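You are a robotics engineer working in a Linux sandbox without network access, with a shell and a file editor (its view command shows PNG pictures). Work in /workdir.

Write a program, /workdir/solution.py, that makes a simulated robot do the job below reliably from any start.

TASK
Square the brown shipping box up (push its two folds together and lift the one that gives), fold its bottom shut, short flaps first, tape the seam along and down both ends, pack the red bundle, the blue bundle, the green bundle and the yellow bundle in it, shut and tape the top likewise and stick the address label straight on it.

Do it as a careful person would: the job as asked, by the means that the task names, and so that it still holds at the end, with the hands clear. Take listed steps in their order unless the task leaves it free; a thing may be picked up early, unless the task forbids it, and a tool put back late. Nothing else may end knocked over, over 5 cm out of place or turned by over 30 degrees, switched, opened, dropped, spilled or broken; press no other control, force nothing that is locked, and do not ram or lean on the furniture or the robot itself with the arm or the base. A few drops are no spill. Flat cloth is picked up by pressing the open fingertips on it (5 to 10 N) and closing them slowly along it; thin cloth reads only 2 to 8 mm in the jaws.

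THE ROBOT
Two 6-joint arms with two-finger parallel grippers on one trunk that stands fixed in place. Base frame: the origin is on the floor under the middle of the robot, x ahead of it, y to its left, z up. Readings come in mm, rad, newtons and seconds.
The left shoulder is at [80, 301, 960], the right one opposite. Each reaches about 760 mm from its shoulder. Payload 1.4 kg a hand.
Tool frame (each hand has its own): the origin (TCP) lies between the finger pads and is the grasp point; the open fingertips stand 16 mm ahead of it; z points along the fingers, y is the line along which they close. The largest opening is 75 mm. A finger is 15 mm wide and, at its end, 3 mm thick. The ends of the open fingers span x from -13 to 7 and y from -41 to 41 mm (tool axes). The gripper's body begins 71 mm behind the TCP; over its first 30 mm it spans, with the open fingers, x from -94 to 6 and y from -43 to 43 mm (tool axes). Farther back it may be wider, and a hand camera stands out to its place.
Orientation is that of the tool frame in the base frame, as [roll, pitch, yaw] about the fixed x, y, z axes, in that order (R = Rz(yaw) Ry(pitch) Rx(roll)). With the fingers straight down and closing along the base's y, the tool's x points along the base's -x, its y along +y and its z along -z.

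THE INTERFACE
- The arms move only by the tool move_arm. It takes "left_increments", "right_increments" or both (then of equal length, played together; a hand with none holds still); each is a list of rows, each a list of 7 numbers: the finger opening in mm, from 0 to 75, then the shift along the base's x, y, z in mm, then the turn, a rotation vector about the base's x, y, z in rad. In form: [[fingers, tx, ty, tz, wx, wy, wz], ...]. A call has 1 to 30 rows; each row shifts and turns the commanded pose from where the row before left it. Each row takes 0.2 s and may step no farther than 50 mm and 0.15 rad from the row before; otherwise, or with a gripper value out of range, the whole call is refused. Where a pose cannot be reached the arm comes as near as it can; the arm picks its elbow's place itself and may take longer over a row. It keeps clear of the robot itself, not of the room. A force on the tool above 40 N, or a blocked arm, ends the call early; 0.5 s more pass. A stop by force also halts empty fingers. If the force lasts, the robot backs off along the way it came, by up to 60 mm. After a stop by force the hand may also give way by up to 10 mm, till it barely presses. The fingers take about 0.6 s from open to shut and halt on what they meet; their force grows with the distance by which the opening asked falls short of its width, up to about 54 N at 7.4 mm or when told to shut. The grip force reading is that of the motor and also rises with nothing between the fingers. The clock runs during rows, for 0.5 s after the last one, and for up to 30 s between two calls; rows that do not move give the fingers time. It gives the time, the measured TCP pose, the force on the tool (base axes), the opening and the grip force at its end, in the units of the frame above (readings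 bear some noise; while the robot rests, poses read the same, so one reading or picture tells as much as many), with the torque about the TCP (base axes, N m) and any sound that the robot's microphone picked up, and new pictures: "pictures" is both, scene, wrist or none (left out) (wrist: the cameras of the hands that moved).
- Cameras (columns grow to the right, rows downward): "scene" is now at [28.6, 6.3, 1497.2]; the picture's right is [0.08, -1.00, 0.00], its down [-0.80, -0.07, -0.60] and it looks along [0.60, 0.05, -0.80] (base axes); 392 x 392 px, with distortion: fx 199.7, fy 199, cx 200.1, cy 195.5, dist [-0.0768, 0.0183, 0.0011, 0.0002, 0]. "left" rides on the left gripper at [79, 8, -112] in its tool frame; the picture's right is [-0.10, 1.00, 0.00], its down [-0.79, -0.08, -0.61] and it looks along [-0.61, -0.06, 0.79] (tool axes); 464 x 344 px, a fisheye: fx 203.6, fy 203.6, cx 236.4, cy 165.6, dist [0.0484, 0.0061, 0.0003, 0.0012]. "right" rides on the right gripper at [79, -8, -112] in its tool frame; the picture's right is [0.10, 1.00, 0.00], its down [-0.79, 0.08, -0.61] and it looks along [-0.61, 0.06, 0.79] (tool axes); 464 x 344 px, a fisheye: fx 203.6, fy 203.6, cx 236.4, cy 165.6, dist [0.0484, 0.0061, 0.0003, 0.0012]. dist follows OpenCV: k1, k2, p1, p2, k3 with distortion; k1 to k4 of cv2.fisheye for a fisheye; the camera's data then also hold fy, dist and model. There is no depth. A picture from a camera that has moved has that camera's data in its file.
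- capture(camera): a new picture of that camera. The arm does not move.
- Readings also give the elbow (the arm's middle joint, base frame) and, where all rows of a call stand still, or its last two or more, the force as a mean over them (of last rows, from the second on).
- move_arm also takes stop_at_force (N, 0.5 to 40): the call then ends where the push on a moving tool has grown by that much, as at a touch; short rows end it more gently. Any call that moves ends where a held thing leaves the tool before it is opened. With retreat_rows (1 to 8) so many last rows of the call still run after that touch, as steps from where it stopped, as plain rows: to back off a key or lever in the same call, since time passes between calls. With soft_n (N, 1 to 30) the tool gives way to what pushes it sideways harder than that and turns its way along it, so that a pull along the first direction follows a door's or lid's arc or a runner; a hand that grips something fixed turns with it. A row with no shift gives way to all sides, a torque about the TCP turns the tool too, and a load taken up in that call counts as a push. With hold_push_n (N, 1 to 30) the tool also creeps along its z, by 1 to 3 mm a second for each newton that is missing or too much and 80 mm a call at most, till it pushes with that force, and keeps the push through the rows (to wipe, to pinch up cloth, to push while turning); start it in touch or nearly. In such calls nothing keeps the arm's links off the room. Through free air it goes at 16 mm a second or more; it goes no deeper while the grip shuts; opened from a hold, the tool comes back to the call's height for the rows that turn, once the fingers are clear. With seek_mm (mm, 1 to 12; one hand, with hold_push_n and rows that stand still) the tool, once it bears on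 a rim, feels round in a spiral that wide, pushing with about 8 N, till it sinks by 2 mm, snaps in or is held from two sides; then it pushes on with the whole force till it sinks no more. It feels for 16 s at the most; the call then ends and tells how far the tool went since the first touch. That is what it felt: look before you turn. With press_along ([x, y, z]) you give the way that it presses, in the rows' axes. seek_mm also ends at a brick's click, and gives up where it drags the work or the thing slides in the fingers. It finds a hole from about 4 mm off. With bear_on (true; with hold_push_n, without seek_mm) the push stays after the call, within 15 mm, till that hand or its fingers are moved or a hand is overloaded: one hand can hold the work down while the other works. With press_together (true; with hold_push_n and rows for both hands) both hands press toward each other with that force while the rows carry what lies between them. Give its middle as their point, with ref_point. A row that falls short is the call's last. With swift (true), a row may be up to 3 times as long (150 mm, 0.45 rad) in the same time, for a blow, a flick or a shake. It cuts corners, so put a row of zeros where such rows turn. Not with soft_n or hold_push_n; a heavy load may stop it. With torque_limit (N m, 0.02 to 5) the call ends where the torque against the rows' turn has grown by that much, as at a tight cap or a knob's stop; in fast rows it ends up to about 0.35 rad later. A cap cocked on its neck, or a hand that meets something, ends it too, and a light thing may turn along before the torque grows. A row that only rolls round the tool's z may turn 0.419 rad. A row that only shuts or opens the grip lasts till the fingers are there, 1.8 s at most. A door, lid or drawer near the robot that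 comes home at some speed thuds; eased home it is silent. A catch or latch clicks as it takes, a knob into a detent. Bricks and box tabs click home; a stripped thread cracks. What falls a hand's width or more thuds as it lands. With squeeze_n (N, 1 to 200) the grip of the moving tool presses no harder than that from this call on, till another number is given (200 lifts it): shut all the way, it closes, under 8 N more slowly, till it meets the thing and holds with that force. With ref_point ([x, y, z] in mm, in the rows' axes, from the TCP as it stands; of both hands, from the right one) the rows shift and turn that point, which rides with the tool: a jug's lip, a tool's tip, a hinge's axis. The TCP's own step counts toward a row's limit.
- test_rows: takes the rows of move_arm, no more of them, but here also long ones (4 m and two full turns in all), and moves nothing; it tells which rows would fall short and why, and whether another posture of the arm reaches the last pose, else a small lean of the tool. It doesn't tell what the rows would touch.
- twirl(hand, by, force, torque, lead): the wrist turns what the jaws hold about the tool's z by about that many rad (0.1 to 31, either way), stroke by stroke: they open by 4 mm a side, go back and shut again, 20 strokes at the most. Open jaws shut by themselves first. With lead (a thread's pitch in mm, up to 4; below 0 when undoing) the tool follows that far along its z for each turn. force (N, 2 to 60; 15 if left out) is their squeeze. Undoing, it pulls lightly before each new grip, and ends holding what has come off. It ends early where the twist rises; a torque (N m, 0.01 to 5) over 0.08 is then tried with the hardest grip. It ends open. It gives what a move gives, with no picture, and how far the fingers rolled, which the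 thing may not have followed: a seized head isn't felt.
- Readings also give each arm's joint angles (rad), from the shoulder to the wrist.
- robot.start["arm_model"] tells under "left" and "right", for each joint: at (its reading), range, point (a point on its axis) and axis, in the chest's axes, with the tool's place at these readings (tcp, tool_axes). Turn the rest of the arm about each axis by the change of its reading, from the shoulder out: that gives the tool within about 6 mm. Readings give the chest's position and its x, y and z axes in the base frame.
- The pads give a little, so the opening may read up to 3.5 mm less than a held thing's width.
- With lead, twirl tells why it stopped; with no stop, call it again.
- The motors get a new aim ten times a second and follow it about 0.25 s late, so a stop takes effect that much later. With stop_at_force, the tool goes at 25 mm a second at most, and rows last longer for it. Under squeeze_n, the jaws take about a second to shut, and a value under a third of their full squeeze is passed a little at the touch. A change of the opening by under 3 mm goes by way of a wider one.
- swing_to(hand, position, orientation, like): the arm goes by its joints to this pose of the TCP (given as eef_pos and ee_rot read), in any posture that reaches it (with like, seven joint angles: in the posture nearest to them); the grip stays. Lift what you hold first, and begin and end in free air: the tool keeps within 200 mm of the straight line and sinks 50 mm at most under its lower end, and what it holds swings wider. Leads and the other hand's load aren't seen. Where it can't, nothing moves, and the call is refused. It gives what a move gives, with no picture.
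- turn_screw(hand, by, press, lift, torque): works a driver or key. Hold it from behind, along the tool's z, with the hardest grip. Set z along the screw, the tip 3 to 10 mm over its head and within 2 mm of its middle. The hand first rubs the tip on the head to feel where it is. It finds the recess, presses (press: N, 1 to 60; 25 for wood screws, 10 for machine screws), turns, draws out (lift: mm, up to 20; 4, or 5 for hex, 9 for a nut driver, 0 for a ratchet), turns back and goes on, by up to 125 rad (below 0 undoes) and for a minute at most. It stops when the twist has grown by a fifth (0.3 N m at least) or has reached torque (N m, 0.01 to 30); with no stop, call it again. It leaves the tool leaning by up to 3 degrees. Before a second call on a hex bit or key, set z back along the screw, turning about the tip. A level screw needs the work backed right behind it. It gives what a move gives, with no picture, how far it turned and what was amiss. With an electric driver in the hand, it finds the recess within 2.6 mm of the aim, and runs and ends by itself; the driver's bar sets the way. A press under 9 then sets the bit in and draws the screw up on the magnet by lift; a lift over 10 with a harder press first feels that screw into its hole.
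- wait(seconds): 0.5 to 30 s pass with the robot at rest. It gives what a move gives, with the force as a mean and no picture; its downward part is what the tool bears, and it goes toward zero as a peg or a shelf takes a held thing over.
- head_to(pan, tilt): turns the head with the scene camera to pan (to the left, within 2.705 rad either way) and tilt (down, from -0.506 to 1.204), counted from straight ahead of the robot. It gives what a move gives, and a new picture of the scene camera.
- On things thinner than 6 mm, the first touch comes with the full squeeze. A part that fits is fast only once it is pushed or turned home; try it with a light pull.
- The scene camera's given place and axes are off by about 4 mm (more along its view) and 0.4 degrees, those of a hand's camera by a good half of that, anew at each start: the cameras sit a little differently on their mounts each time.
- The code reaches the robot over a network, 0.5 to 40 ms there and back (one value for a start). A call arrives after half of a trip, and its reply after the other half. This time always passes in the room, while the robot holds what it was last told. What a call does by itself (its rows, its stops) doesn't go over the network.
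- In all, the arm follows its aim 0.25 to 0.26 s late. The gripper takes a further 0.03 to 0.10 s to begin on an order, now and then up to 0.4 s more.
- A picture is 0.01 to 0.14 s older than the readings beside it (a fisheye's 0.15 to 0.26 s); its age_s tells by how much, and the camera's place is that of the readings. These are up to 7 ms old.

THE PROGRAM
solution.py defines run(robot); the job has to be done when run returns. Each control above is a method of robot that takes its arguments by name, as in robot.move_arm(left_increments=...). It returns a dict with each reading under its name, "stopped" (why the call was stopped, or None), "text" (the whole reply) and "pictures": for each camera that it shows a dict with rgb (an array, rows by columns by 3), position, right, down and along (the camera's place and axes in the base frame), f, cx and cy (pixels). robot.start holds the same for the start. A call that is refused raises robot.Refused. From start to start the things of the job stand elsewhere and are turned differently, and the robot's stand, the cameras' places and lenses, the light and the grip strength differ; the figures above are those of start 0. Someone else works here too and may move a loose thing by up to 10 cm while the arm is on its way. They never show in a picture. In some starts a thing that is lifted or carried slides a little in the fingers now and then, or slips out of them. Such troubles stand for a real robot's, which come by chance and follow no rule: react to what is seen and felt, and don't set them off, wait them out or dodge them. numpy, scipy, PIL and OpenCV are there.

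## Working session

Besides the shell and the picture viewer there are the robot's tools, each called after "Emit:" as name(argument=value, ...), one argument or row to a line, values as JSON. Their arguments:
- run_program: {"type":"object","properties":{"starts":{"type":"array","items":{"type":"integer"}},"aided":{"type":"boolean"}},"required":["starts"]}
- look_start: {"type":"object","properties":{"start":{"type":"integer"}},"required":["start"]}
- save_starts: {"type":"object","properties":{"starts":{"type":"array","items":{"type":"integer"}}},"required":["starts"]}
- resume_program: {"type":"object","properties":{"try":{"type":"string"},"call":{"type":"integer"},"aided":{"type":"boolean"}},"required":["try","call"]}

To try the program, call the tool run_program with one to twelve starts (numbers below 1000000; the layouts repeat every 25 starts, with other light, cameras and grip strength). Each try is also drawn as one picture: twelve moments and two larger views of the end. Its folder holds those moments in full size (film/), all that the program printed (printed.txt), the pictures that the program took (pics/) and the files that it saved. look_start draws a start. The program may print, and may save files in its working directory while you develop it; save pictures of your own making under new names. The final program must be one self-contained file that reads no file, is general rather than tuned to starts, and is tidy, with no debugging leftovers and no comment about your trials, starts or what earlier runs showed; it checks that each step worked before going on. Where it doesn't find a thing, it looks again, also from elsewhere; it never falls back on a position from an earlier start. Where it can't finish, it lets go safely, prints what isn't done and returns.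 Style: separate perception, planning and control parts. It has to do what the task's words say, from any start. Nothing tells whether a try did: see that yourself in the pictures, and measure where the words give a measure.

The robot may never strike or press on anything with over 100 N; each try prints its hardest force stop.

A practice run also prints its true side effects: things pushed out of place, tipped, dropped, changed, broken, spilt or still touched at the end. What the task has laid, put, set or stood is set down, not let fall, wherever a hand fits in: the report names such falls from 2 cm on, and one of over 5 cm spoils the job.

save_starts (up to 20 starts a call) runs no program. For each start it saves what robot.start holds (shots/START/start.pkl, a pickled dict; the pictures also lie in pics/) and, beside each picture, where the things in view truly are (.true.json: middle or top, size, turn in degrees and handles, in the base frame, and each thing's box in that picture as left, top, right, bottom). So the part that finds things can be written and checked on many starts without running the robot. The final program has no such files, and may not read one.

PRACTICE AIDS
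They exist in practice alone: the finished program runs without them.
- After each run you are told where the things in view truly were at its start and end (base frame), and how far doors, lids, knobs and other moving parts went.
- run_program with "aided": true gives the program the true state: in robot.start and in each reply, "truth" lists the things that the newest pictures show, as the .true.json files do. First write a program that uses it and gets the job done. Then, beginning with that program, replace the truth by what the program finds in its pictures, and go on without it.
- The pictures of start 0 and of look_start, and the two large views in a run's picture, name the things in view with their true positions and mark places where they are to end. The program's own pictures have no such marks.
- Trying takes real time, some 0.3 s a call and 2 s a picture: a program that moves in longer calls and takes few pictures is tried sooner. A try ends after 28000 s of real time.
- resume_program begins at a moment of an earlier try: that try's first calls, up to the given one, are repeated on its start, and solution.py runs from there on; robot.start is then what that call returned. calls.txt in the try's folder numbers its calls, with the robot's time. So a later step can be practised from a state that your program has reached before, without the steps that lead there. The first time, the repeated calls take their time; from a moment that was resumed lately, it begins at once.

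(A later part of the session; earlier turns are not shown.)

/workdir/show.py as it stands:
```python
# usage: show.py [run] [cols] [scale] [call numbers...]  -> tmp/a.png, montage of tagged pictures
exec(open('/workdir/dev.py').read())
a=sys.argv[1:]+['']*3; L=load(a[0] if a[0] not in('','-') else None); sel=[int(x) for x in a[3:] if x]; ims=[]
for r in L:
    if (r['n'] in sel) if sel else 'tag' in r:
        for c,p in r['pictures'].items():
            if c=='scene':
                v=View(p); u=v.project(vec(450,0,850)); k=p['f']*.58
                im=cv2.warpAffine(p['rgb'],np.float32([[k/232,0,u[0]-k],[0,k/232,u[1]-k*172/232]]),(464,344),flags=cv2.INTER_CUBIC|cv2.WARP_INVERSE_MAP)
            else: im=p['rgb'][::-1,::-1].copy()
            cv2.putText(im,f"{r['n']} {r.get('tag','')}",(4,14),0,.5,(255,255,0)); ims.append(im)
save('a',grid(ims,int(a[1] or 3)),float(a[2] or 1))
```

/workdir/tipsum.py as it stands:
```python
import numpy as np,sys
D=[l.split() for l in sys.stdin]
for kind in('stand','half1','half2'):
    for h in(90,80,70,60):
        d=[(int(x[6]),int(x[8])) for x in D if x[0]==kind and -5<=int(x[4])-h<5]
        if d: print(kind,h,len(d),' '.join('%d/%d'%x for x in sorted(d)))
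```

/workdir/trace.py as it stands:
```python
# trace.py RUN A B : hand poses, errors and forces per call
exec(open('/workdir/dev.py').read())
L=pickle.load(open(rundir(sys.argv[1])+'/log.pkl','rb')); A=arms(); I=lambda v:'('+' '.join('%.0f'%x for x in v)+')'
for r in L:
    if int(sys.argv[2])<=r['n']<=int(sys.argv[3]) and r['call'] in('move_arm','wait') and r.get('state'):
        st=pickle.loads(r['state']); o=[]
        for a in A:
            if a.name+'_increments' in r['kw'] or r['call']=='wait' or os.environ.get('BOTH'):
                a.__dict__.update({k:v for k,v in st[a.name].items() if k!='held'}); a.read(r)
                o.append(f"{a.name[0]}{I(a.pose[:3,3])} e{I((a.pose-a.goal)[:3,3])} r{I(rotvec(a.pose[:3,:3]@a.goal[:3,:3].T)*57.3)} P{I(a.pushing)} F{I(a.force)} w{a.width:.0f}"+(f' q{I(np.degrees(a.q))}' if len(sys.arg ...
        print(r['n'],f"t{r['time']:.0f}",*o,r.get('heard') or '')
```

Emit:
run_program(
  starts=[71,51,79,47,58,28,110,112,131,45,40,38],
  aided=true,
)

```text
start 71: the program ran to its end; ended at 1161 s after 758 calls; force stops 0; side effects: none; picture: runs/079_start71/film.png
truly, at the start (base frame, mm): brown shipping box middle [522.0, 151.0, 742.0], turned -78.0 degrees; red bundle middle [742.0, 162.0, 757.0], turned -110.0 degrees; brown shipping box inside top [478.0, 141.0, 828.0], turned -78.0 degrees; blue bundle middle [468.0, 405.0, 757.0], turned -7.0 degrees; green bundle middle [641.0, 351.0, 757.0], turned 9.0 degrees; yellow bundle middle [727.0, 434.0, 757.0], turned -7.0 degrees; address label middle [557.0, -405.0, 815.0], turned -119.0 degrees; brown shipping box back bottom flap middle [467.0, -36.0, 752.0], turned to 0.0 degrees (shut 90.0, open 0.0); brown shipping box front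 bottom flap middle [430.0, 130.0, 742.0], turned to 0.0 degrees (shut 90.0, open 0.0); brown shipping box left bottom flap middle [427.0, 166.0, 749.0], turned to 0.0 degrees (shut 90.0, open 0.0); brown shipping box back wall middle [559.0, -15.0, 752.0], turned to 178.0 degrees (shut 90.0, open 0.0); brown shipping box left wall middle [514.0, 185.0, 749.0], turned to 2.0 degrees (shut 90.0, open 0.0); brown shipping box back top flap middle [650.0, 5.0, 752.0], turned to 0.0 degrees (shut 90.0, open 0.0); brown shipping box left top flap middle [602.0, 204.0, 749.0], turned to 0.0 degrees (shut 90.0, open 0.0)
truly, at the end (base frame, mm): brown shipping box middle [471.0, 9.0, 792.0], turned 180.0 degrees; red bundle middle [516.0, 142.0, 764.0], turned 1.0 degrees; brown shipping box inside top [471.0, 95.0, 748.0], turned 180.0 degrees; blue bundle middle [513.0, 70.0, 764.0], turned 0.0 degrees; green bundle middle [519.0, 145.0, 798.0], turned 2.0 degrees; yellow bundle middle [521.0, 69.0, 798.0], turned 2.0 degrees; address label middle [469.0, 54.0, 845.0], turned -90.0 degrees
truly, parts that move: brown shipping box back bottom flap turns from 90 (shut) to 0 (open) degrees: 0 at the start, 0 to 90.3 on the way, 90 at the end; brown shipping box front bottom flap turns from 90 (shut) to 0 (open) degrees: 0 at the start, -3 to 90.3 on the way, 90 at the end; brown shipping box left bottom flap turns from 90 (shut) to 0 (open) degrees: 0 at the start, 0 to 152 on the way, 89.7 at the end; brown shipping box back wall turns from 90 (shut) to 0 (open) degrees: 178 at the start, 45 to 178 on the way, 91.9 at the end; brown shipping box left wall turns from 90 (shut) to 0 (open) degrees: 2 at the start, 2 to 135 on the way, 88.1 at the end; brown shipping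 box back top flap turns from 90 (shut) to 0 (open) degrees: 0 at the start, -10.1 to 90.3 on the way, 90 at the end; brown shipping box left top flap turns from 90 (shut) to 0 (open) degrees: 0 at the start, -0.4 to 105.2 on the way, 89.7 at the end; brown shipping box front top flap turns from 90 (shut) to 0 (open) degrees: 0 at the start, -9.4 to 90.3 on the way, 90 at the end

start 51: the program ran to its end; ended at 1140 s after 740 calls; force stops 0; side effects: none; picture: runs/079_start51/film.png
truly, at the start (base frame, mm): red bundle middle [452.0, 400.0, 757.0], turned 2.0 degrees; brown shipping box inside top [454.0, 226.0, 828.0], turned -91.0 degrees; blue bundle middle [502.0, 543.0, 757.0], turned 126.0 degrees; green bundle middle [739.0, 366.0, 757.0], turned -144.0 degrees; yellow bundle middle [625.0, 480.0, 757.0], turned 85.0 degrees; address label middle [511.0, -349.0, 815.0], turned -108.0 degrees; brown shipping box back bottom flap middle [402.0, 57.0, 752.0], turned to 0.0 degrees (shut 90.0, open 0.0); brown shipping box left bottom flap middle [409.0, 262.0, 749.0], turned to 0.0 degrees (shut 90.0, open 0.0); brown shipping box front bottom flap middle [404.0, 227.0, 742.0], turned to 0.0 degrees (shut 90.0, open 0.0); brown shipping box back wall middle [496.0, 55.0, 752.0], turned to 178.0 degrees (shut 90.0, open 0.0); brown shipping box left wall middle [499.0, 260.0, 749.0], turned to 2.0 degrees (shut 90.0, open 0.0); brown shipping box back top flap middle [590.0, 54.0, 752.0], turned to 0.0 degrees (shut 90.0, open 0.0); brown shipping box left top flap middle [589.0, 259.0, 749.0], turned to 0.0 degrees (shut 90.0, open 0.0); blue tape gun middle [565.0, -145.0, 769.0], turned -6.0 degrees
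truly, at the end (base frame, mm): brown shipping box middle [481.0, 1.0, 792.0], turned 180.0 degrees; red bundle middle [522.0, 132.0, 764.0], turned 1.0 degrees; brown shipping box inside top [482.0, 88.0, 748.0], turned 180.0 degrees; blue bundle middle [521.0, 58.0, 764.0], turned -178.0 degrees; green bundle middle [528.0, 132.0, 798.0], turned -180.0 degrees; yellow bundle middle [532.0, 59.0, 798.0], turned 1.0 degrees; address label middle [480.0, 44.0, 845.0], turned -92.0 degrees; label feeder middle [536.0, -357.0, 777.0], turned -108.0 degrees
truly, parts that move: brown shipping box back bottom flap turns from 90 (shut) to 0 (open) degrees: 0 at the start, -0.1 to 90.3 on the way, 90 at the end; brown shipping box left bottom flap turns from 90 (shut) to 0 (open) degrees: 0 at the start, 0 to 152.7 on the way, 89.7 at the end; brown shipping box front bottom flap turns from 90 (shut) to 0 (open) degrees: 0 at the start, -0.8 to 90.3 on the way, 90 at the end; brown shipping box back wall turns from 90 (shut) to 0 (open) degrees: 178 at the start, 45 to 178 on the way, 92.2 at the end; brown shipping box left wall turns from 90 (shut) to 0 (open) degrees: 2 at the start, 2 to 135 on the way, 87.8 at the end; brown shipping box back top flap turns from 90 (shut) to 0 (open) degrees: 0 at the start, -10.9 to 90.3 on the way, 90 at the end; brown shipping box left top flap turns from 90 (shut) to 0 (open) degrees: 0 at the start, 0 to 105.2 on the way, 89.7 at the end; brown shipping box front top flap turns from 90 (shut) to 0 (open) degrees: 0 at the start, -0.6 to 90.3 on the way, 89.7 at the end

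start 79: the program ran to its end; ended at 1167 s after 768 calls; force stops 0; side effects: none; picture: runs/079_start79/film.png
truly, at the start (base frame, mm): red bundle middle [454.0, 350.0, 757.0], turned 14.0 degrees; brown shipping box inside top [445.0, 159.0, 828.0], turned -88.0 degrees; blue bundle middle [510.0, 534.0, 757.0], turned 108.0 degrees; green bundle middle [744.0, 361.0, 757.0], turned 179.0 degrees; yellow bundle middle [689.0, 492.0, 757.0], turned -36.0 degrees; address label middle [548.0, -399.0, 815.0], turned -100.0 degrees; brown shipping box back bottom flap middle [403.0, -13.0, 752.0], turned to 0.0 degrees (shut 90.0, open 0.0); brown shipping box left bottom flap middle [398.0, 192.0, 749.0], turned to 0.0 degrees (shut 90.0, open 0.0); brown shipping box back wall middle [496.0, -9.0, 752.0], turned to 178.0 degrees (shut 90.0, open 0.0); brown shipping box front bottom flap middle [396.0, 157.0, 742.0], turned to 0.0 degrees (shut 90.0, open 0.0); brown shipping box left wall middle [488.0, 195.0, 749.0], turned to 2.0 degrees (shut 90.0, open 0.0); brown shipping box left top flap middle [578.0, 199.0, 749.0], turned to 0.0 degrees (shut 90.0, open 0.0); brown shipping box back top flap middle [590.0, -6.0, 752.0], turned to 0.0 degrees (shut 90.0, open 0.0); blue tape gun middle [571.0, -214.0, 769.0], turned -1.0 degrees
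truly, at the end (base frame, mm): brown shipping box middle [482.0, 6.0, 792.0], turned 180.0 degrees; red bundle middle [524.0, 140.0, 764.0], turned 1.0 degrees; brown shipping box inside top [483.0, 93.0, 748.0], turned 180.0 degrees; blue bundle middle [519.0, 69.0, 764.0], turned -178.0 degrees; green bundle middle [528.0, 140.0, 798.0], turned -179.0 degrees; yellow bundle middle [532.0, 70.0, 798.0], turned 2.0 degrees; address label middle [480.0, 51.0, 846.0], turned -91.0 degrees
truly, parts that move: brown shipping box back bottom flap turns from 90 (shut) to 0 (open) degrees: 0 at the start, -0.1 to 90.3 on the way, 90 at the end; brown shipping box left bottom flap turns from 90 (shut) to 0 (open) degrees: 0 at the start, 0 to 151.8 on the way, 89.7 at the end; brown shipping box back wall turns from 90 (shut) to 0 (open) degrees: 178 at the start, 45 to 178 on the way, 92.2 at the end; brown shipping box front bottom flap turns from 90 (shut) to 0 (open) degrees: 0 at the start, -0.6 to 90.3 on the way, 90 at the end; brown shipping box left wall turns from 90 (shut) to 0 (open) degrees: 2 at the start, 2 to 135 on the way, 87.8 at the end; brown shipping box left top flap turns from 90 (shut) to 0 (open) degrees: 0 at the start, 0 to 105.2 on the way, 89.7 at the end; brown shipping box back top flap turns from 90 (shut) to 0 (open) degrees: 0 at the start, -9.8 to 90.3 on the way, 90 at the end; brown shipping box front top flap turns from 90 (shut) to 0 (open) degrees: 0 at the start, -1.2 to 90.3 on the way, 89.8 at the end

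start 47: the program ran to its end; ended at 1045 s after 679 calls; force stops 0; side effects: none; picture: runs/079_start47/film.png
truly, at the start (base frame, mm): red bundle middle [422.0, 293.0, 757.0], turned -11.0 degrees; brown shipping box inside top [438.0, 74.0, 828.0], turned -72.0 degrees; blue bundle middle [478.0, 444.0, 757.0], turned 98.0 degrees; green bundle middle [600.0, 335.0, 757.0], turned 176.0 degrees; yellow bundle middle [657.0, 499.0, 757.0], turned -44.0 degrees; address label middle [595.0, -440.0, 815.0], turned -118.0 degrees; brown shipping box front bottom flap middle [391.0, 58.0, 742.0], turned to 0.0 degrees (shut 90.0, open 0.0); brown shipping box left bottom flap middle [384.0, 93.0, 749.0], turned to 0.0 degrees (shut 90.0, open 0.0); brown shipping box back bottom flap middle [445.0, -103.0, 752.0], turned to 0.0 degrees (shut 90.0, open 0.0); brown shipping box left wall middle [470.0, 121.0, 749.0], turned to 2.0 degrees (shut 90.0, open 0.0); brown shipping box back wall middle [534.0, -74.0, 752.0], turned to 178.0 degrees (shut 90.0, open 0.0); brown shipping box left top flap middle [555.0, 149.0, 749.0], turned to 0.0 degrees (shut 90.0, open 0.0); brown shipping box front top flap middle [570.0, 117.0, 742.0], turned to 0.0 degrees (shut 90.0, open 0.0); brown shipping box back top flap middle [623.0, -44.0, 752.0], turned to 0.0 degrees (shut 90.0, open 0.0)
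truly, at the end (base frame, mm): brown shipping box middle [435.0, 5.0, 792.0], turned 179.0 degrees; red bundle middle [477.0, 136.0, 764.0], turned -2.0 degrees; brown shipping box inside top [437.0, 91.0, 748.0], turned 179.0 degrees; blue bundle middle [473.0, 63.0, 764.0], turned 179.0 degrees; green bundle middle [485.0, 138.0, 798.0], turned -179.0 degrees; yellow bundle middle [486.0, 59.0, 798.0], turned -1.0 degrees; address label middle [437.0, 51.0, 845.0], turned -90.0 degrees
truly, parts that move: brown shipping box front bottom flap turns from 90 (shut) to 0 (open) degrees: 0 at the start, -1.2 to 90.3 on the way, 90 at the end; brown shipping box left bottom flap turns from 90 (shut) to 0 (open) degrees: 0 at the start, 0 to 155.2 on the way, 89.7 at the end; brown shipping box back bottom flap turns from 90 (shut) to 0 (open) degrees: 0 at the start, 0 to 90.3 on the way, 90 at the end; brown shipping box left wall turns from 90 (shut) to 0 (open) degrees: 2 at the start, 2 to 135 on the way, 87.8 at the end; brown shipping box back wall turns from 90 (shut) to 0 (open) degrees: 178 at the start, 45 to 178 on the way, 92.2 at the end; brown shipping box left top flap turns from 90 (shut) to 0 (open) degrees: 0 at the start, -2.6 to 105.2 on the way, 89.7 at the end; brown shipping box front top flap turns from 90 (shut) to 0 (open) degrees: 0 at the start, -0.7 to 90.3 on the way, 89.6 at the end; brown shipping box back top flap turns from 90 (shut) to 0 (open) degrees: 0 at the start, -10.3 to 90.3 on the way, 90 at the end

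start 58: the program ran to its end; ended at 1123 s after 741 calls; force stops 0; side effects: none; picture: runs/079_start58/film.png
truly, at the start (base frame, mm): brown shipping box middle [441.0, 46.0, 742.0], turned -63.0 degrees; red bundle middle [370.0, 320.0, 757.0], turned 34.0 degrees; brown shipping box inside top [402.0, 26.0, 828.0], turned -63.0 degrees; blue bundle middle [444.0, 486.0, 757.0], turned -174.0 degrees; green bundle middle [591.0, 252.0, 757.0], turned 143.0 degrees; yellow bundle middle [657.0, 387.0, 757.0], turned 25.0 degrees; address label middle [402.0, -512.0, 815.0], turned -74.0 degrees; label feeder middle [427.0, -505.0, 777.0], turned -74.0 degrees; brown shipping box left wall middle [425.0, 77.0, 749.0], turned to 2.0 degrees (shut 90.0, open 0.0); brown shipping box left bottom flap middle [345.0, 36.0, 749.0], turned to 0.0 degrees (shut 90.0, open 0.0); brown shipping box left top flap middle [505.0, 118.0, 749.0], turned to 0.0 degrees (shut 90.0, open 0.0); blue tape gun middle [500.0, -320.0, 769.0], turned 4.0 degrees; brown shipping box front bottom flap middle [358.0, 3.0, 742.0], turned to 0.0 degrees (shut 90.0, open 0.0); brown shipping box front top flap middle [525.0, 89.0, 742.0], turned to 0.0 degrees (shut 90.0, open 0.0); brown shipping box right bottom flap middle [455.0, -177.0, 745.0], turned to -0.0 degrees (shut 90.0, open 0.0); brown shipping box back bottom flap middle [436.0, -148.0, 752.0], turned to 0.0 degrees (shut 90.0, open 0.0)
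truly, at the end (base frame, mm): brown shipping box middle [454.0, 6.0, 792.0], turned 179.0 degrees; red bundle middle [502.0, 138.0, 764.0], turned 4.0 degrees; brown shipping box inside top [455.0, 93.0, 748.0], turned 179.0 degrees; blue bundle middle [491.0, 64.0, 764.0], turned -179.0 degrees; green bundle middle [501.0, 136.0, 798.0], turned -179.0 degrees; yellow bundle middle [504.0, 65.0, 798.0], turned 2.0 degrees; address label middle [455.0, 48.0, 845.0], turned -90.0 degrees; label feeder middle [427.0, -505.0, 777.0], turned -74.0 degrees
truly, parts that move: brown shipping box left wall turns from 90 (shut) to 0 (open) degrees: 2 at the start, 2 to 135 on the way, 87.8 at the end; brown shipping box left bottom flap turns from 90 (shut) to 0 (open) degrees: 0 at the start, 0 to 143.7 on the way, 89.7 at the end; brown shipping box left top flap turns from 90 (shut) to 0 (open) degrees: 0 at the start, -2 to 105.2 on the way, 89.7 at the end; brown shipping box front bottom flap turns from 90 (shut) to 0 (open) degrees: 0 at the start, -1.6 to 90.3 on the way, 90 at the end; brown shipping box front top flap turns from 90 (shut) to 0 (open) degrees: 0 at the start, -1.4 to 90.3 on the way, 89.8 at the end; brown shipping box right bottom flap turns from 90 (shut) to 0 (open) degrees: -0 at the start, -0 to 158.1 on the way, 89.7 at the end; brown shipping box back bottom flap turns from 90 (shut) to 0 (open) degrees: 0 at the start, -1.4 to 90.3 on the way, 90 at the end; brown shipping box back wall turns from 90 (shut) to 0 (open) degrees: 178 at the start, 45 to 178 on the way, 92.2 at the end

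start 28: the program ran to its end; ended at 413 s after 260 calls; force stops 0; side effects: ct marker was pushed out of place; ct gun is still touched; picture: runs/079_start28/film.png
truly, at the start (base frame, mm): red bundle middle [430.0, 460.0, 757.0], turned -5.0 degrees; brown shipping box inside top [406.0, 252.0, 828.0], turned -81.0 degrees; blue bundle middle [467.0, 596.0, 757.0], turned -151.0 degrees; green bundle middle [678.0, 374.0, 757.0], turned -30.0 degrees; yellow bundle middle [655.0, 596.0, 757.0], turned 137.0 degrees; address label middle [406.0, -342.0, 815.0], turned -115.0 degrees; brown shipping box back bottom flap middle [384.0, 77.0, 752.0], turned to 0.0 degrees (shut 90.0, open 0.0); brown shipping box left bottom flap middle [355.0, 280.0, 749.0], turned to 0.0 degrees (shut 90.0, open 0.0); brown shipping box back wall middle [477.0, 92.0, 752.0], turned to 178.0 degrees (shut 90.0, open 0.0); brown shipping box left wall middle [444.0, 294.0, 749.0], turned to 2.0 degrees (shut 90.0, open 0.0); brown shipping box front bottom flap middle [357.0, 244.0, 742.0], turned to 0.0 degrees (shut 90.0, open 0.0); brown shipping box left top flap middle [533.0, 308.0, 749.0], turned to 0.0 degrees (shut 90.0, open 0.0); blue tape gun middle [524.0, -123.0, 769.0], turned 8.0 degrees; brown shipping box back top flap middle [569.0, 107.0, 752.0], turned to 0.0 degrees (shut 90.0, open 0.0); label feeder middle [429.0, -353.0, 777.0], turned -115.0 degrees
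truly, at the end (base frame, mm): brown shipping box middle [402.0, -58.0, 876.0], turned -27.0 degrees; red bundle middle [430.0, 460.0, 757.0], turned -5.0 degrees; brown shipping box inside top [442.0, 19.0, 921.0], turned -27.0 degrees; blue bundle middle [467.0, 596.0, 757.0], turned -151.0 degrees; green bundle middle [678.0, 374.0, 757.0], turned -30.0 degrees; yellow bundle middle [655.0, 596.0, 757.0], turned 137.0 degrees; address label middle [406.0, -342.0, 815.0], turned -115.0 degrees; blue tape gun middle [792.0, -306.0, 771.0], turned 179.0 degrees; packing marker middle [911.0, -341.0, 750.0], turned -68.0 degrees; label feeder middle [429.0, -353.0, 777.0], turned -115.0 degrees; brown shipping box right top flap middle [552.0, -38.0, 787.0], turned to 1.4 degrees (shut 90.0, open 0.0); brown shipping box right bottom flap middle [516.0, -17.0, 924.0], turned to 89.0 degrees (shut 90.0, open 0.0); brown shipping box front top flap middle [403.0, -57.0, 783.0], turned to 1.0 degrees (shut 90.0, open 0.0); brown shipping box front bottom flap middle [417.0, -29.0, 955.0], turned to 49.0 degrees (shut 90.0, open 0.0)
truly, parts that move: brown shipping box back bottom flap turns from 90 (shut) to 0 (open) degrees: 0 at the start, 0 to 90.3 on the way, 52 at the end; brown shipping box left bottom flap turns from 90 (shut) to 0 (open) degrees: 0 at the start, 0 to 153.3 on the way, 90.3 at the end; brown shipping box back wall turns from 90 (shut) to 0 (open) degrees: 178 at the start, 45 to 178 on the way, 92.3 at the end; brown shipping box left wall turns from 90 (shut) to 0 (open) degrees: 2 at the start, 2 to 135 on the way, 87.7 at the end; brown shipping box front bottom flap turns from 90 (shut) to 0 (open) degrees: 0 at the start, 0 to 90.3 on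 the way, 49 at the end; brown shipping box left top flap turns from 90 (shut) to 0 (open) degrees: 0 at the start, 0 to 2.4 on the way, 1.2 at the end; brown shipping box back top flap turns from 90 (shut) to 0 (open) degrees: 0 at the start, 0 to 2.1 on the way, 0.8 at the end; brown shipping box front top flap turns from 90 (shut) to 0 (open) degrees: 0 at the start, -0.7 to 1 on the way, 1 at the end

start 110: the program ran to its end; ended at 1034 s after 672 calls; force stops 0; side effects: none; picture: runs/079_start110/film.png
truly, at the start (base frame, mm): red bundle middle [490.0, 344.0, 757.0], turned -180.0 degrees; brown shipping box inside top [417.0, 156.0, 828.0], turned -91.0 degrees; blue bundle middle [501.0, 522.0, 757.0], turned 48.0 degrees; green bundle middle [676.0, 424.0, 757.0], turned -177.0 degrees; yellow bundle middle [659.0, 504.0, 757.0], turned 171.0 degrees; address label middle [416.0, -378.0, 815.0], turned -126.0 degrees; brown shipping box back bottom flap middle [365.0, -13.0, 752.0], turned to 0.0 degrees (shut 90.0, open 0.0); brown shipping box left bottom flap middle [372.0, 192.0, 749.0], turned to 0.0 degrees (shut 90.0, open 0.0); brown shipping box back wall middle [459.0, -14.0, 752.0], turned to 178.0 degrees (shut 90.0, open 0.0); brown shipping box front bottom flap middle [367.0, 157.0, 742.0], turned to 0.0 degrees (shut 90.0, open 0.0); brown shipping box left wall middle [462.0, 191.0, 749.0], turned to 2.0 degrees (shut 90.0, open 0.0); brown shipping box left top flap middle [552.0, 190.0, 749.0], turned to 0.0 degrees (shut 90.0, open 0.0); brown shipping box back top flap middle [553.0, -15.0, 752.0], turned to 0.0 degrees (shut 90.0, open 0.0); brown shipping box front top flap middle [555.0,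 155.0, 742.0], turned to 0.0 degrees (shut 90.0, open 0.0); blue tape gun middle [538.0, -222.0, 769.0], turned -1.0 degrees
truly, at the end (base frame, mm): brown shipping box middle [436.0, 4.0, 792.0], turned 179.0 degrees; red bundle middle [472.0, 138.0, 764.0], turned -179.0 degrees; brown shipping box inside top [437.0, 91.0, 748.0], turned 179.0 degrees; blue bundle middle [482.0, 63.0, 764.0], turned 3.0 degrees; green bundle middle [484.0, 137.0, 798.0], turned -179.0 degrees; yellow bundle middle [486.0, 63.0, 798.0], turned -180.0 degrees; address label middle [443.0, 44.0, 845.0], turned -93.0 degrees; label feeder middle [437.0, -393.0, 777.0], turned -126.0 degrees
truly, parts that move: brown shipping box back bottom flap turns from 90 (shut) to 0 (open) degrees: 0 at the start, 0 to 90.3 on the way, 90 at the end; brown shipping box left bottom flap turns from 90 (shut) to 0 (open) degrees: 0 at the start, 0 to 154.2 on the way, 89.7 at the end; brown shipping box back wall turns from 90 (shut) to 0 (open) degrees: 178 at the start, 45 to 178 on the way, 92.2 at the end; brown shipping box front bottom flap turns from 90 (shut) to 0 (open) degrees: 0 at the start, -0.5 to 90.3 on the way, 90 at the end; brown shipping box left wall turns from 90 (shut) to 0 (open) degrees: 2 at the start, 2 to 135 on the way, 87.8 at the end; brown shipping box left top flap turns from 90 (shut) to 0 (open) degrees: 0 at the start, -1 to 105.2 on the way, 89.7 at the end; brown shipping box back top flap turns from 90 (shut) to 0 (open) degrees: 0 at the start, -10.1 to 90.3 on the way, 90 at the end; brown shipping box front top flap turns from 90 (shut) to 0 (open) degrees: 0 at the start, -0.6 to 90.3 on the way, 89.9 at the end

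start 112: the program ran to its end; ended at 1108 s after 729 calls; force stops 1, the hardest at 40 N; side effects: none; picture: runs/079_start112/film.png
truly, at the start (base frame, mm): brown shipping box middle [434.0, 64.0, 742.0], turned -64.0 degrees; red bundle middle [368.0, 257.0, 757.0], turned -5.0 degrees; brown shipping box inside top [394.0, 44.0, 828.0], turned -64.0 degrees; blue bundle middle [410.0, 424.0, 757.0], turned -144.0 degrees; green bundle middle [610.0, 252.0, 757.0], turned -4.0 degrees; yellow bundle middle [635.0, 395.0, 757.0], turned 177.0 degrees; address label middle [553.0, -482.0, 815.0], turned -97.0 degrees; brown shipping box front bottom flap middle [349.0, 22.0, 742.0], turned to 0.0 degrees (shut 90.0, open 0.0); brown shipping box left bottom flap middle [337.0, 56.0, 749.0], turned to 0.0 degrees (shut 90.0, open 0.0); brown shipping box back bottom flap middle [424.0, -130.0, 752.0], turned to 0.0 degrees (shut 90.0, open 0.0); brown shipping box left wall middle [418.0, 95.0, 749.0], turned to 2.0 degrees (shut 90.0, open 0.0); brown shipping box back wall middle [508.0, -89.0, 752.0], turned to 178.0 degrees (shut 90.0, open 0.0); brown shipping box left top flap middle [499.0, 135.0, 749.0], turned to 0.0 degrees (shut 90.0, open 0.0); brown shipping box front top flap middle [518.0, 105.0, 742.0], turned to 0.0 degrees (shut 90.0, open 0.0); brown shipping box back top flap middle [593.0, -48.0, 752.0], turned to 0.0 degrees (shut 90.0, open 0.0); blue tape gun middle [550.0, -324.0, 769.0], turned -1.0 degrees
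truly, at the end (base frame, mm): brown shipping box middle [441.0, 5.0, 792.0], turned 180.0 degrees; red bundle middle [484.0, 138.0, 764.0], turned 2.0 degrees; brown shipping box inside top [441.0, 92.0, 748.0], turned 180.0 degrees; blue bundle middle [476.0, 66.0, 764.0], turned -179.0 degrees; green bundle middle [487.0, 137.0, 798.0], turned 0.0 degrees; yellow bundle middle [491.0, 64.0, 798.0], turned -180.0 degrees; address label middle [440.0, 54.0, 846.0], turned -88.0 degrees; label feeder middle [579.0, -485.0, 777.0], turned -97.0 degrees
truly, parts that move: brown shipping box front bottom flap turns from 90 (shut) to 0 (open) degrees: 0 at the start, -1.1 to 90.3 on the way, 90 at the end; brown shipping box left bottom flap turns from 90 (shut) to 0 (open) degrees: 0 at the start, 0 to 149.7 on the way, 89.7 at the end; brown shipping box back bottom flap turns from 90 (shut) to 0 (open) degrees: 0 at the start, 0 to 90.3 on the way, 90 at the end; brown shipping box left wall turns from 90 (shut) to 0 (open) degrees: 2 at the start, 2 to 135 on the way, 87.8 at the end; brown shipping box back wall turns from 90 (shut) to 0 (open) degrees: 178 at the start, 45 to 178 on the way, 92.2 at the end; brown shipping box left top flap turns from 90 (shut) to 0 (open) degrees: 0 at the start, -2.8 to 105.2 on the way, 89.7 at the end; brown shipping box front top flap turns from 90 (shut) to 0 (open) degrees: 0 at the start, -0.5 to 90.3 on the way, 89.7 at the end; brown shipping box back top flap turns from 90 (shut) to 0 (open) degrees: 0 at the start, -10.3 to 90.3 on the way, 90 at the end

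start 131: the program ran to its end; ended at 1037 s after 664 calls; force stops 0; side effects: none; picture: runs/079_start131/film.png
truly, at the start (base frame, mm): brown shipping box middle [460.0, 60.0, 742.0], turned -90.0 degrees; red bundle middle [571.0, 227.0, 757.0], turned -179.0 degrees; brown shipping box inside top [415.0, 60.0, 828.0], turned -90.0 degrees; blue bundle middle [379.0, 372.0, 757.0], turned 169.0 degrees; green bundle middle [566.0, 431.0, 757.0], turned 16.0 degrees; yellow bundle middle [589.0, 305.0, 757.0], turned 177.0 degrees; address label middle [435.0, -470.0, 815.0], turned -90.0 degrees; label feeder middle [461.0, -470.0, 777.0], turned -90.0 degrees; blue tape gun middle [473.0, -326.0, 769.0], turned 2.0 degrees; brown shipping box right bottom flap middle [370.0, -145.0, 745.0], turned to -0.0 degrees (shut 90.0, open 0.0); brown shipping box back bottom flap middle [366.0, -110.0, 752.0], turned to 0.0 degrees (shut 90.0, open 0.0); brown shipping box back wall middle [460.0, -110.0, 752.0], turned to 178.0 degrees (shut 90.0, open 0.0); brown shipping box back top flap middle [554.0, -110.0, 752.0], turned to 0.0 degrees (shut 90.0, open 0.0)
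truly, at the end (base frame, mm): brown shipping box middle [447.0, 3.0, 792.0], turned 179.0 degrees; red bundle middle [485.0, 136.0, 764.0], turned 179.0 degrees; brown shipping box inside top [448.0, 90.0, 748.0], turned 179.0 degrees; blue bundle middle [487.0, 60.0, 764.0], turned 180.0 degrees; green bundle middle [495.0, 132.0, 798.0], turned 1.0 degrees; yellow bundle middle [495.0, 60.0, 798.0], turned -178.0 degrees; address label middle [449.0, 51.0, 845.0], turned -89.0 degrees; label feeder middle [461.0, -470.0, 777.0], turned -90.0 degrees
truly, parts that move: brown shipping box right bottom flap turns from 90 (shut) to 0 (open) degrees: -0 at the start, -0 to 152.7 on the way, 89.7 at the end; brown shipping box back bottom flap turns from 90 (shut) to 0 (open) degrees: 0 at the start, 0 to 90.3 on the way, 90 at the end; brown shipping box back wall turns from 90 (shut) to 0 (open) degrees: 178 at the start, 45 to 178 on the way, 92.2 at the end; brown shipping box back top flap turns from 90 (shut) to 0 (open) degrees: 0 at the start, -9.8 to 90.3 on the way, 90 at the end; brown shipping box left bottom flap turns from 90 (shut) to 0 (open) degrees: 0 at the start, 0 to 151.5 on the way, 89.7 at the end; brown shipping box front bottom flap turns from 90 (shut) to 0 (open) degrees: 0 at the start, -2.6 to 90.3 on the way, 90 at the end; brown shipping box left wall turns from 90 (shut) to 0 (open) degrees: 2 at the start, 2 to 135 on the way, 87.8 at the end; brown shipping box left top flap turns from 90 (shut) to 0 (open) degrees: 0 at the start, -3.3 to 105.2 on the way, 89.7 at the end

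start 45: the program ran to its end; ended at 1003 s after 653 calls; force stops 0; side effects: none; picture: runs/079_start45/film.png
truly, at the start (base frame, mm): brown shipping box middle [457.0, 182.0, 742.0], turned -55.0 degrees; red bundle middle [354.0, 405.0, 757.0], turned 144.0 degrees; brown shipping box inside top [420.0, 156.0, 828.0], turned -55.0 degrees; blue bundle middle [371.0, 553.0, 757.0], turned -167.0 degrees; green bundle middle [622.0, 369.0, 757.0], turned -175.0 degrees; yellow bundle middle [695.0, 477.0, 757.0], turned 38.0 degrees; address label middle [353.0, -395.0, 815.0], turned -117.0 degrees; brown shipping box left bottom flap middle [363.0, 159.0, 749.0], turned to 0.0 degrees (shut 90.0, open 0.0); brown shipping box front bottom flap middle [380.0, 128.0, 742.0], turned to 0.0 degrees (shut 90.0, open 0.0); brown shipping box left wall middle [437.0, 211.0, 749.0], turned to 2.0 degrees (shut 90.0, open 0.0); brown shipping box back bottom flap middle [476.0, -11.0, 752.0], turned to 0.0 degrees (shut 90.0, open 0.0); brown shipping box left top flap middle [511.0, 262.0, 749.0], turned to 0.0 degrees (shut 90.0, open 0.0); blue tape gun middle [435.0, -201.0, 769.0], turned 4.0 degrees; brown shipping box front top flap middle [534.0, 235.0, 742.0], turned to 0.0 degrees (shut 90.0, open 0.0); brown shipping box back wall middle [553.0, 42.0, 752.0], turned to 178.0 degrees (shut 90.0, open 0.0); brown shipping box back top flap middle [631.0, 95.0, 752.0], turned to 0.0 degrees (shut 90.0, open 0.0)
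truly, at the end (base frame, mm): brown shipping box middle [434.0, 5.0, 792.0], turned 180.0 degrees; red bundle middle [469.0, 136.0, 764.0], turned -179.0 degrees; brown shipping box inside top [435.0, 91.0, 748.0], turned 180.0 degrees; blue bundle middle [475.0, 64.0, 764.0], turned -180.0 degrees; green bundle middle [482.0, 137.0, 798.0], turned -178.0 degrees; yellow bundle middle [484.0, 64.0, 798.0], turned 0.0 degrees; address label middle [428.0, 48.0, 845.0], turned -92.0 degrees; label feeder middle [376.0, -406.0, 777.0], turned -117.0 degrees
truly, parts that move: brown shipping box left bottom flap turns from 90 (shut) to 0 (open) degrees: 0 at the start, 0 to 154.1 on the way, 89.7 at the end; brown shipping box front bottom flap turns from 90 (shut) to 0 (open) degrees: 0 at the start, 0 to 90.3 on the way, 90 at the end; brown shipping box left wall turns from 90 (shut) to 0 (open) degrees: 2 at the start, 2 to 135 on the way, 87.8 at the end; brown shipping box back bottom flap turns from 90 (shut) to 0 (open) degrees: 0 at the start, 0 to 90.3 on the way, 90 at the end; brown shipping box left top flap turns from 90 (shut) to 0 (open) degrees: 0 at the start, -2.9 to 105.2 on the way, 89.7 at the end; brown shipping box front top flap turns from 90 (shut) to 0 (open) degrees: 0 at the start, -1.2 to 90.3 on the way, 90 at the end; brown shipping box back wall turns from 90 (shut) to 0 (open) degrees: 178 at the start, 45 to 178 on the way, 92.2 at the end; brown shipping box back top flap turns from 90 (shut) to 0 (open) degrees: 0 at the start, -9.9 to 90.3 on the way, 90 at the end

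start 40: the program ran to its end; ended at 1086 s after 699 calls; force stops 0; side effects: none; picture: runs/079_start40/film.png
truly, at the start (base frame, mm): brown shipping box middle [436.0, 67.0, 742.0], turned -94.0 degrees; red bundle middle [313.0, 309.0, 757.0], turned -164.0 degrees; brown shipping box inside top [392.0, 70.0, 828.0], turned -94.0 degrees; blue bundle middle [415.0, 498.0, 757.0], turned 19.0 degrees; green bundle middle [531.0, 251.0, 757.0], turned -19.0 degrees; yellow bundle middle [509.0, 371.0, 757.0], turned 156.0 degrees; address label middle [456.0, -493.0, 815.0], turned -126.0 degrees; brown shipping box left bottom flap middle [349.0, 108.0, 749.0], turned to 0.0 degrees (shut 90.0, open 0.0); blue tape gun middle [451.0, -312.0, 769.0], turned -4.0 degrees; label feeder middle [477.0, -508.0, 777.0], turned -126.0 degrees; brown shipping box left wall middle [439.0, 102.0, 749.0], turned to 2.0 degrees (shut 90.0, open 0.0); brown shipping box front bottom flap middle [343.0, 73.0, 742.0], turned to 0.0 degrees (shut 90.0, open 0.0); brown shipping box left top flap middle [528.0, 96.0, 749.0], turned to 0.0 degrees (shut 90.0, open 0.0); brown shipping box right bottom flap middle [333.0, -132.0, 745.0], turned to -0.0 degrees (shut 90.0, open 0.0); brown shipping box front top flap middle [530.0, 61.0, 742.0], turned to 0.0 degrees (shut 90.0, open 0.0); brown shipping box right wall middle [423.0, -138.0, 745.0], turned to 2.0 degrees (shut 90.0, open 0.0)
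truly, at the end (base frame, mm): brown shipping box middle [438.0, 8.0, 792.0], turned 179.0 degrees; red bundle middle [474.0, 141.0, 764.0], turned 180.0 degrees; brown shipping box inside top [439.0, 94.0, 748.0], turned 179.0 degrees; blue bundle middle [483.0, 65.0, 764.0], turned 1.0 degrees; green bundle middle [487.0, 139.0, 798.0], turned 1.0 degrees; yellow bundle middle [489.0, 63.0, 798.0], turned -179.0 degrees; address label middle [443.0, 52.0, 845.0], turned -90.0 degrees; label feeder middle [477.0, -508.0, 777.0], turned -126.0 degrees; blue tape gun middle [458.0, -310.0, 769.0], turned -4.0 degrees
truly, parts that move: brown shipping box left bottom flap turns from 90 (shut) to 0 (open) degrees: 0 at the start, 0 to 148.1 on the way, 89.7 at the end; brown shipping box left wall turns from 90 (shut) to 0 (open) degrees: 2 at the start, 2 to 135 on the way, 87.7 at the end; brown shipping box front bottom flap turns from 90 (shut) to 0 (open) degrees: 0 at the start, 0 to 90.3 on the way, 90 at the end; brown shipping box left top flap turns from 90 (shut) to 0 (open) degrees: 0 at the start, -1.1 to 105.2 on the way, 89.7 at the end; brown shipping box right bottom flap turns from 90 (shut) to 0 (open) degrees: -0 at the start, -0 to 156.7 on the way, 89.7 at the end; brown shipping box front top flap turns from 90 (shut) to 0 (open) degrees: 0 at the start, -0.7 to 90.3 on the way, 89.9 at the end; brown shipping box right wall turns from 90 (shut) to 0 (open) degrees: 2 at the start, 2 to 135 on the way, 87.7 at the end; brown shipping box back bottom flap turns from 90 (shut) to 0 (open) degrees: 0 at the start, 0 to 90.3 on the way, 90 at the end

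start 38: the program ran to its end; ended at 1010 s after 649 calls; force stops 0; side effects: none; picture: runs/079_start38/film.png
truly, at the start (base frame, mm): red bundle middle [352.0, 441.0, 757.0], turned -106.0 degrees; brown shipping box inside top [433.0, 191.0, 828.0], turned -86.0 degrees; blue bundle middle [434.0, 594.0, 757.0], turned 23.0 degrees; green bundle middle [673.0, 406.0, 757.0], turned -27.0 degrees; yellow bundle middle [629.0, 528.0, 757.0], turned 4.0 degrees; address label middle [398.0, -340.0, 815.0], turned -84.0 degrees; brown shipping box back bottom flap middle [397.0, 17.0, 752.0], turned to 0.0 degrees (shut 90.0, open 0.0); brown shipping box back wall middle [490.0, 24.0, 752.0], turned to 178.0 degrees (shut 90.0, open 0.0); brown shipping box front bottom flap middle [384.0, 187.0, 742.0], turned to 0.0 degrees (shut 90.0, open 0.0); blue tape gun middle [462.0, -167.0, 769.0], turned -6.0 degrees; brown shipping box left bottom flap middle [385.0, 222.0, 749.0], turned to 0.0 degrees (shut 90.0, open 0.0); brown shipping box back top flap middle [584.0, 31.0, 752.0], turned to 0.0 degrees (shut 90.0, open 0.0); brown shipping box left wall middle [475.0, 229.0, 749.0], turned to 2.0 degrees (shut 90.0, open 0.0); label feeder middle [424.0, -337.0, 777.0], turned -84.0 degrees; brown shipping box left top flap middle [565.0, 236.0, 749.0], turned to 0.0 degrees (shut 90.0, open 0.0)
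truly, at the end (base frame, mm): brown shipping box middle [445.0, 4.0, 792.0], turned 180.0 degrees; red bundle middle [482.0, 138.0, 764.0], turned -179.0 degrees; brown shipping box inside top [445.0, 91.0, 748.0], turned 180.0 degrees; blue bundle middle [489.0, 64.0, 764.0], turned 3.0 degrees; green bundle middle [492.0, 134.0, 798.0], turned 1.0 degrees; yellow bundle middle [494.0, 64.0, 798.0], turned 1.0 degrees; address label middle [446.0, 48.0, 845.0], turned -89.0 degrees; label feeder middle [424.0, -337.0, 777.0], turned -84.0 degrees
truly, parts that move: brown shipping box back bottom flap turns from 90 (shut) to 0 (open) degrees: 0 at the start, 0 to 90.3 on the way, 90 at the end; brown shipping box back wall turns from 90 (shut) to 0 (open) degrees: 178 at the start, 45 to 178 on the way, 92.3 at the end; brown shipping box front bottom flap turns from 90 (shut) to 0 (open) degrees: 0 at the start, 0 to 90.3 on the way, 90 at the end; brown shipping box left bottom flap turns from 90 (shut) to 0 (open) degrees: 0 at the start, 0 to 152.6 on the way, 89.7 at the end; brown shipping box back top flap turns from 90 (shut) to 0 (open) degrees: 0 at the start, -10.1 to 90.3 on the way, 90 at the end; brown shipping box left wall turns from 90 (shut) to 0 (open) degrees: 2 at the start, 2 to 135 on the way, 87.7 at the end; brown shipping box left top flap turns from 90 (shut) to 0 (open) degrees: 0 at the start, 0 to 105.2 on the way, 89.7 at the end; brown shipping box front top flap turns from 90 (shut) to 0 (open) degrees: 0 at the start, -0.4 to 90.3 on the way, 89.7 at the end
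```

```bash
cd /workdir && cat tmp/f1.txt tmp/f2.txt | cut -c1-160 | grep -v " ok " ; python3 tips.py $(ls runs | grep ^079) | python3 tipsum.py; grep -h "Trying\|STOP\|Trouble" runs/079_*/out.txt -H | cut -c6-170 | grep -v "start28"; awk '/^== 5/,0' runs/079_start28/out.txt | grep -v "^    \|^  File" | cut -c1-170 | head -40
```

```text
20/0 FAIL 13 sticking the label on: there is no room or reach to take the label and lay it on the box @approach91<peel488<label463 box[435.  95.] 0  t=687 cpu=5
stand 80 7 83/5 85/0 89/-1 90/-1 90/0 90/0 90/0
stand 70 4 88/-1 90/0 90/0 90/0
half1 80 11 87/2 88/1 88/5 89/-2 89/-1 89/-1 89/-1 89/0 89/0 89/1 90/0
half2 90 11 88/0 89/-1 90/-1 90/-1 90/0 90/0 90/0 90/0 90/0 90/0 90/1
079_start112/out.txt:  [295] STOP stopped in row 1 (right hand): the force on the tool passed its limit at 40 N (the readings are from after the stop); the commanded
079_start112/out.txt:Trying again: the robot stopped a move (stopped in row 1 (right hand): the force on the tool passed its limit at 40 N (the readings are from aft
079_start131/out.txt:Trying again: the fingers came down on top of the blue bundle.
079_start58/out.txt:Trying again: the flat box doesn't slide.
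079_start71/out.txt:Trying again: the right short flap doesn't fold far enough.
079_start79/out.txt:Trying again: a long flap jams.
== 5 taping the bottom [166] t=271
[168] see1 box [441  16] -26 moved4  tilt90
[169] tape ........................
[170] see1 box [437  18] -27 moved5  tilt90
[175] see2 gun [ 538 -471] 54 moved4 err[ -7 -10   0] 
  [184] ! heard: thud
  [185] STOP stopped in row 2 (right hand): the held thing left the tool; the commanded pose is now the measured one
  [185] ! stopped in row 2 (right hand): the held thing left the tool; the commanded pose is now the measured one
Trying again: the robot stopped a move (stopped in row 2 (right hand): the held thing left the tool; the commanded pose is now the measured one).
[191] stance 1 0.55 [ 869. -333.  760.] true [[537.0, -470.0, 826.0]] 1
[194] stance 1 0.56 [ 874. -335.  760.] true [[537.0, -470.0, 826.0]] 1
[196] see1 box [398  72] -41 moved67 lw88 tilt90
[197] tape ........................
[198] see1 box [395  76] -41 moved4 lw88 tilt90
[199] see1 box [395  75] -41 moved1 lw88 tilt90
[201] see1 box [392  79] -40 moved5 err[-4  0  0] kb52 fb51 lb90 lw88 rb90 tilt90
[209] see1 gun [ 871 -335] 175 moved3 
[214] see2 gun [ 863 -348] 171 moved16 err[-17 -59  -5] 
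  [220] STOP stopped in row 1 (right hand): the arm was blocked (hand on something outside); the commanded pose is now the measured one
  [220] ! stops so far: 1
  [220] ! stopped in row 1 (right hand): the arm was blocked (hand on something outside); the commanded pose is now the measured one
Trying again: the robot stopped a move (stopped in row 1 (right hand): the arm was blocked (hand on something outside); the commanded pose is now the measured one).
  [221] ! stops so far: 1
  [222] ! stops so far: 1
  [223] ! stops so far: 1
  [224] ! stops so far: 1
  [225] ! stops so far: 1
[226] see1 box [448  11] -26 moved16  tilt90
[227] tape ........................
[228] see1 box [445  12] -27 moved4  tilt90
[229] see1 gun [ 871 -336] 176 moved15 
  [231] ! stops so far: 1
  [233] ! stops so far: 1
[234] see2 gun [ 867 -339] 178 moved6 err[-13 -51   0] 
  [235] ! stops so far: 1
  [236] ! stops so far: 1
  [237] ! stops so far: 1
  [238] ! stops so far: 1
  [239] ! stops so far: 1
  [240] STOP stopped in row 1 (right hand): the arm was blocked (hand on something outside); the commanded pose is now the measured one
```

```bash
cd /workdir && python3 trace.py 079_start28 176 226 | cut -c1-150; python3 show.py 079_start28 3 1 175 180 181 191 194 214
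```

```text
176 t280 r(557 -443 822) e(-0 2 1) r(0 0 0) P(0 0 0) F(-8 4 1) w55 
177 t282 r(557 -439 761) e(-4 -1 -2) r(0 1 -0) P(0 0 0) F(-2 2 1) w55 
178 t282 r(560 -437 761) e(-2 1 -2) r(0 0 0) P(0 0 0) F(-1 1 1) w55 
180 t284 l(198 558 1001) e(-2 -2 1) r(-0 0 0) P(0 0 0) F(2 3 1) w74 r(560 -436 761) e(-2 2 -2) r(0 0 -0) P(0 0 0) F(-2 0 1) w55 
182 t285 r(560 -437 760) e(-1 2 -2) r(0 0 -0) P(0 0 0) F(-3 0 2) w22 
183 t287 r(556 -443 818) e(-0 2 -3) r(0 -0 0) P(0 0 0) F(4 -3 -3) w22 
184 t294 r(540 -164 1202) e(-3 -1 23) r(0 -4 0) P(0 0 0) F(-0 1 -1) w0 thud
185 t295 r(540 -163 1206) e(0 0 0) r(0 0 0) P(0 0 0) F(1 0 0) w0 
186 t296 l(199 557 1000) e(1 -0 -0) r(0 -0 -0) P(0 0 0) F(0 -1 -1) w74 r(540 -163 1207) e(-0 0 1) r(0 0 -0) P(0 0 0) F(-2 0 -2) w14 
187 t297 l(199 557 1000) e(1 -0 -0) r(0 -0 -0) P(0 0 0) F(-0 -1 -1) w74 r(540 -163 1207) e(-0 0 0) r(0 0 -0) P(0 0 0) F(-2 0 -2) w14 
190 t303 l(201 560 1002) e(1 1 2) r(0 -0 -0) P(0 0 0) F(-2 -2 -2) w74 r(200 -559 1005) e(-1 1 5) r(-1 -1 -0) P(0 0 0) F(1 -1 0) w14 
192 t308 r(368 -409 1001) e(-2 1 1) r(0 0 -0) P(0 0 0) F(4 -2 3) w75 
193 t309 l(201 561 1001) e(1 1 1) r(0 -0 -0) P(0 0 0) F(-2 -3 -2) w74 r(369 -409 1001) e(-2 1 1) r(0 0 0) P(0 0 0) F(4 -2 2) w75 
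195 t316 r(201 -560 1000) e(0 -0 -0) r(-0 -0 0) P(0 0 0) F(-2 3 -3) w75 
200 t321 l(294 192 983) e(-0 -0 2) r(-0 0 0) P(0 0 0) F(2 -0 2) w35 
202 t322 l(291 196 983) e(1 0 3) r(-1 -1 -0) P(0 0 0) F(2 0 1) w35 
203 t323 l(289 196 980) e(-0 1 -1) r(0 0 0) P(0 0 0) F(1 -0 1) w35 
204 t324 l(339 177 965) e(-0 1 -2) r(1 1 -0) P(0 0 0) F(-2 -0 -1) w35 
205 t326 l(340 177 967) e(1 1 1) r(0 0 -0) P(0 0 0) F(-3 0 -0) w3 
206 t328 l(362 101 966) e(1 -1 -0) r(0 -0 -1) P(0 0 0) F(-1 3 0) w3 
207 t330 l(362 101 966) e(1 -1 0) r(0 -0 -0) P(0 0 0) F(-1 3 -0) w34 
208 t331 l(310 105 981) e(1 -5 1) r(-1 -0 -1) P(0 0 0) F(1 -2 1) w34 
211 t344 l(203 560 1001) e(3 0 1) r(0 -0 -0) P(0 0 0) F(-2 -4 -2) w34 r(685 -292 878) e(-1 2 0) r(0 0 0) P(0 0 0) F(-9 0 0) w24 
213 t345 l(204 559 1001) e(3 -1 1) r(0 -0 0) P(0 0 0) F(-2 -3 -2) w34 r(686 -292 878) e(-1 2 1) r(0 0 0) P(0 0 0) F(-8 -0 -1) w24 
215 t348 r(684 -295 877) e(2 3 -1) r(0 0 0) P(0 0 0) F(8 0 1) w24 
216 t348 r(679 -297 875) e(-3 2 -2) r(-0 0 -0) P(0 0 0) F(8 -0 -0) w24 
217 t349 r(679 -297 876) e(-2 1 -2) r(-0 0 -0) P(0 0 0) F(4 -0 -0) w24 
218 t351 r(699 -300 813) e(-3 -0 1) r(-0 0 -0) P(0 0 0) F(-9 0 0) w24 
219 t353 r(698 -300 807) e(-5 -1 -5) r(-0 1 -0) P(0 0 -10) F(-8 0 10) w24 
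220 t354 r(699 -296 809) e(0 0 0) r(0 0 0) P(0 0 0) F(0 -0 3) w24 
221 t355 l(203 559 1001) e(-1 -0 0) r(-0 0 0) P(0 0 0) F(-1 -2 -2) w48 r(700 -297 811) e(1 -1 2) r(0 -0 0) P(0 0 0) F(6 0 1) w37 
222 t357 l(203 559 1001) e(-0 -0 0) r(-0 0 -0) P(0 0 0) F(-1 -3 -1) w48 r(677 -296 863) e(0 -1 -2) r(0 0 -0) P(0 0 0) F(7 -1 0) w37 
225 t362 l(199 559 999) e(-1 -1 -1) r(-0 0 -0) P(0 0 0) F(2 3 1) w48 r(199 -562 1001) e(-2 -2 2) r(-0 -0 -0) P(0 0 0) F(2 -3 1) w37 
```

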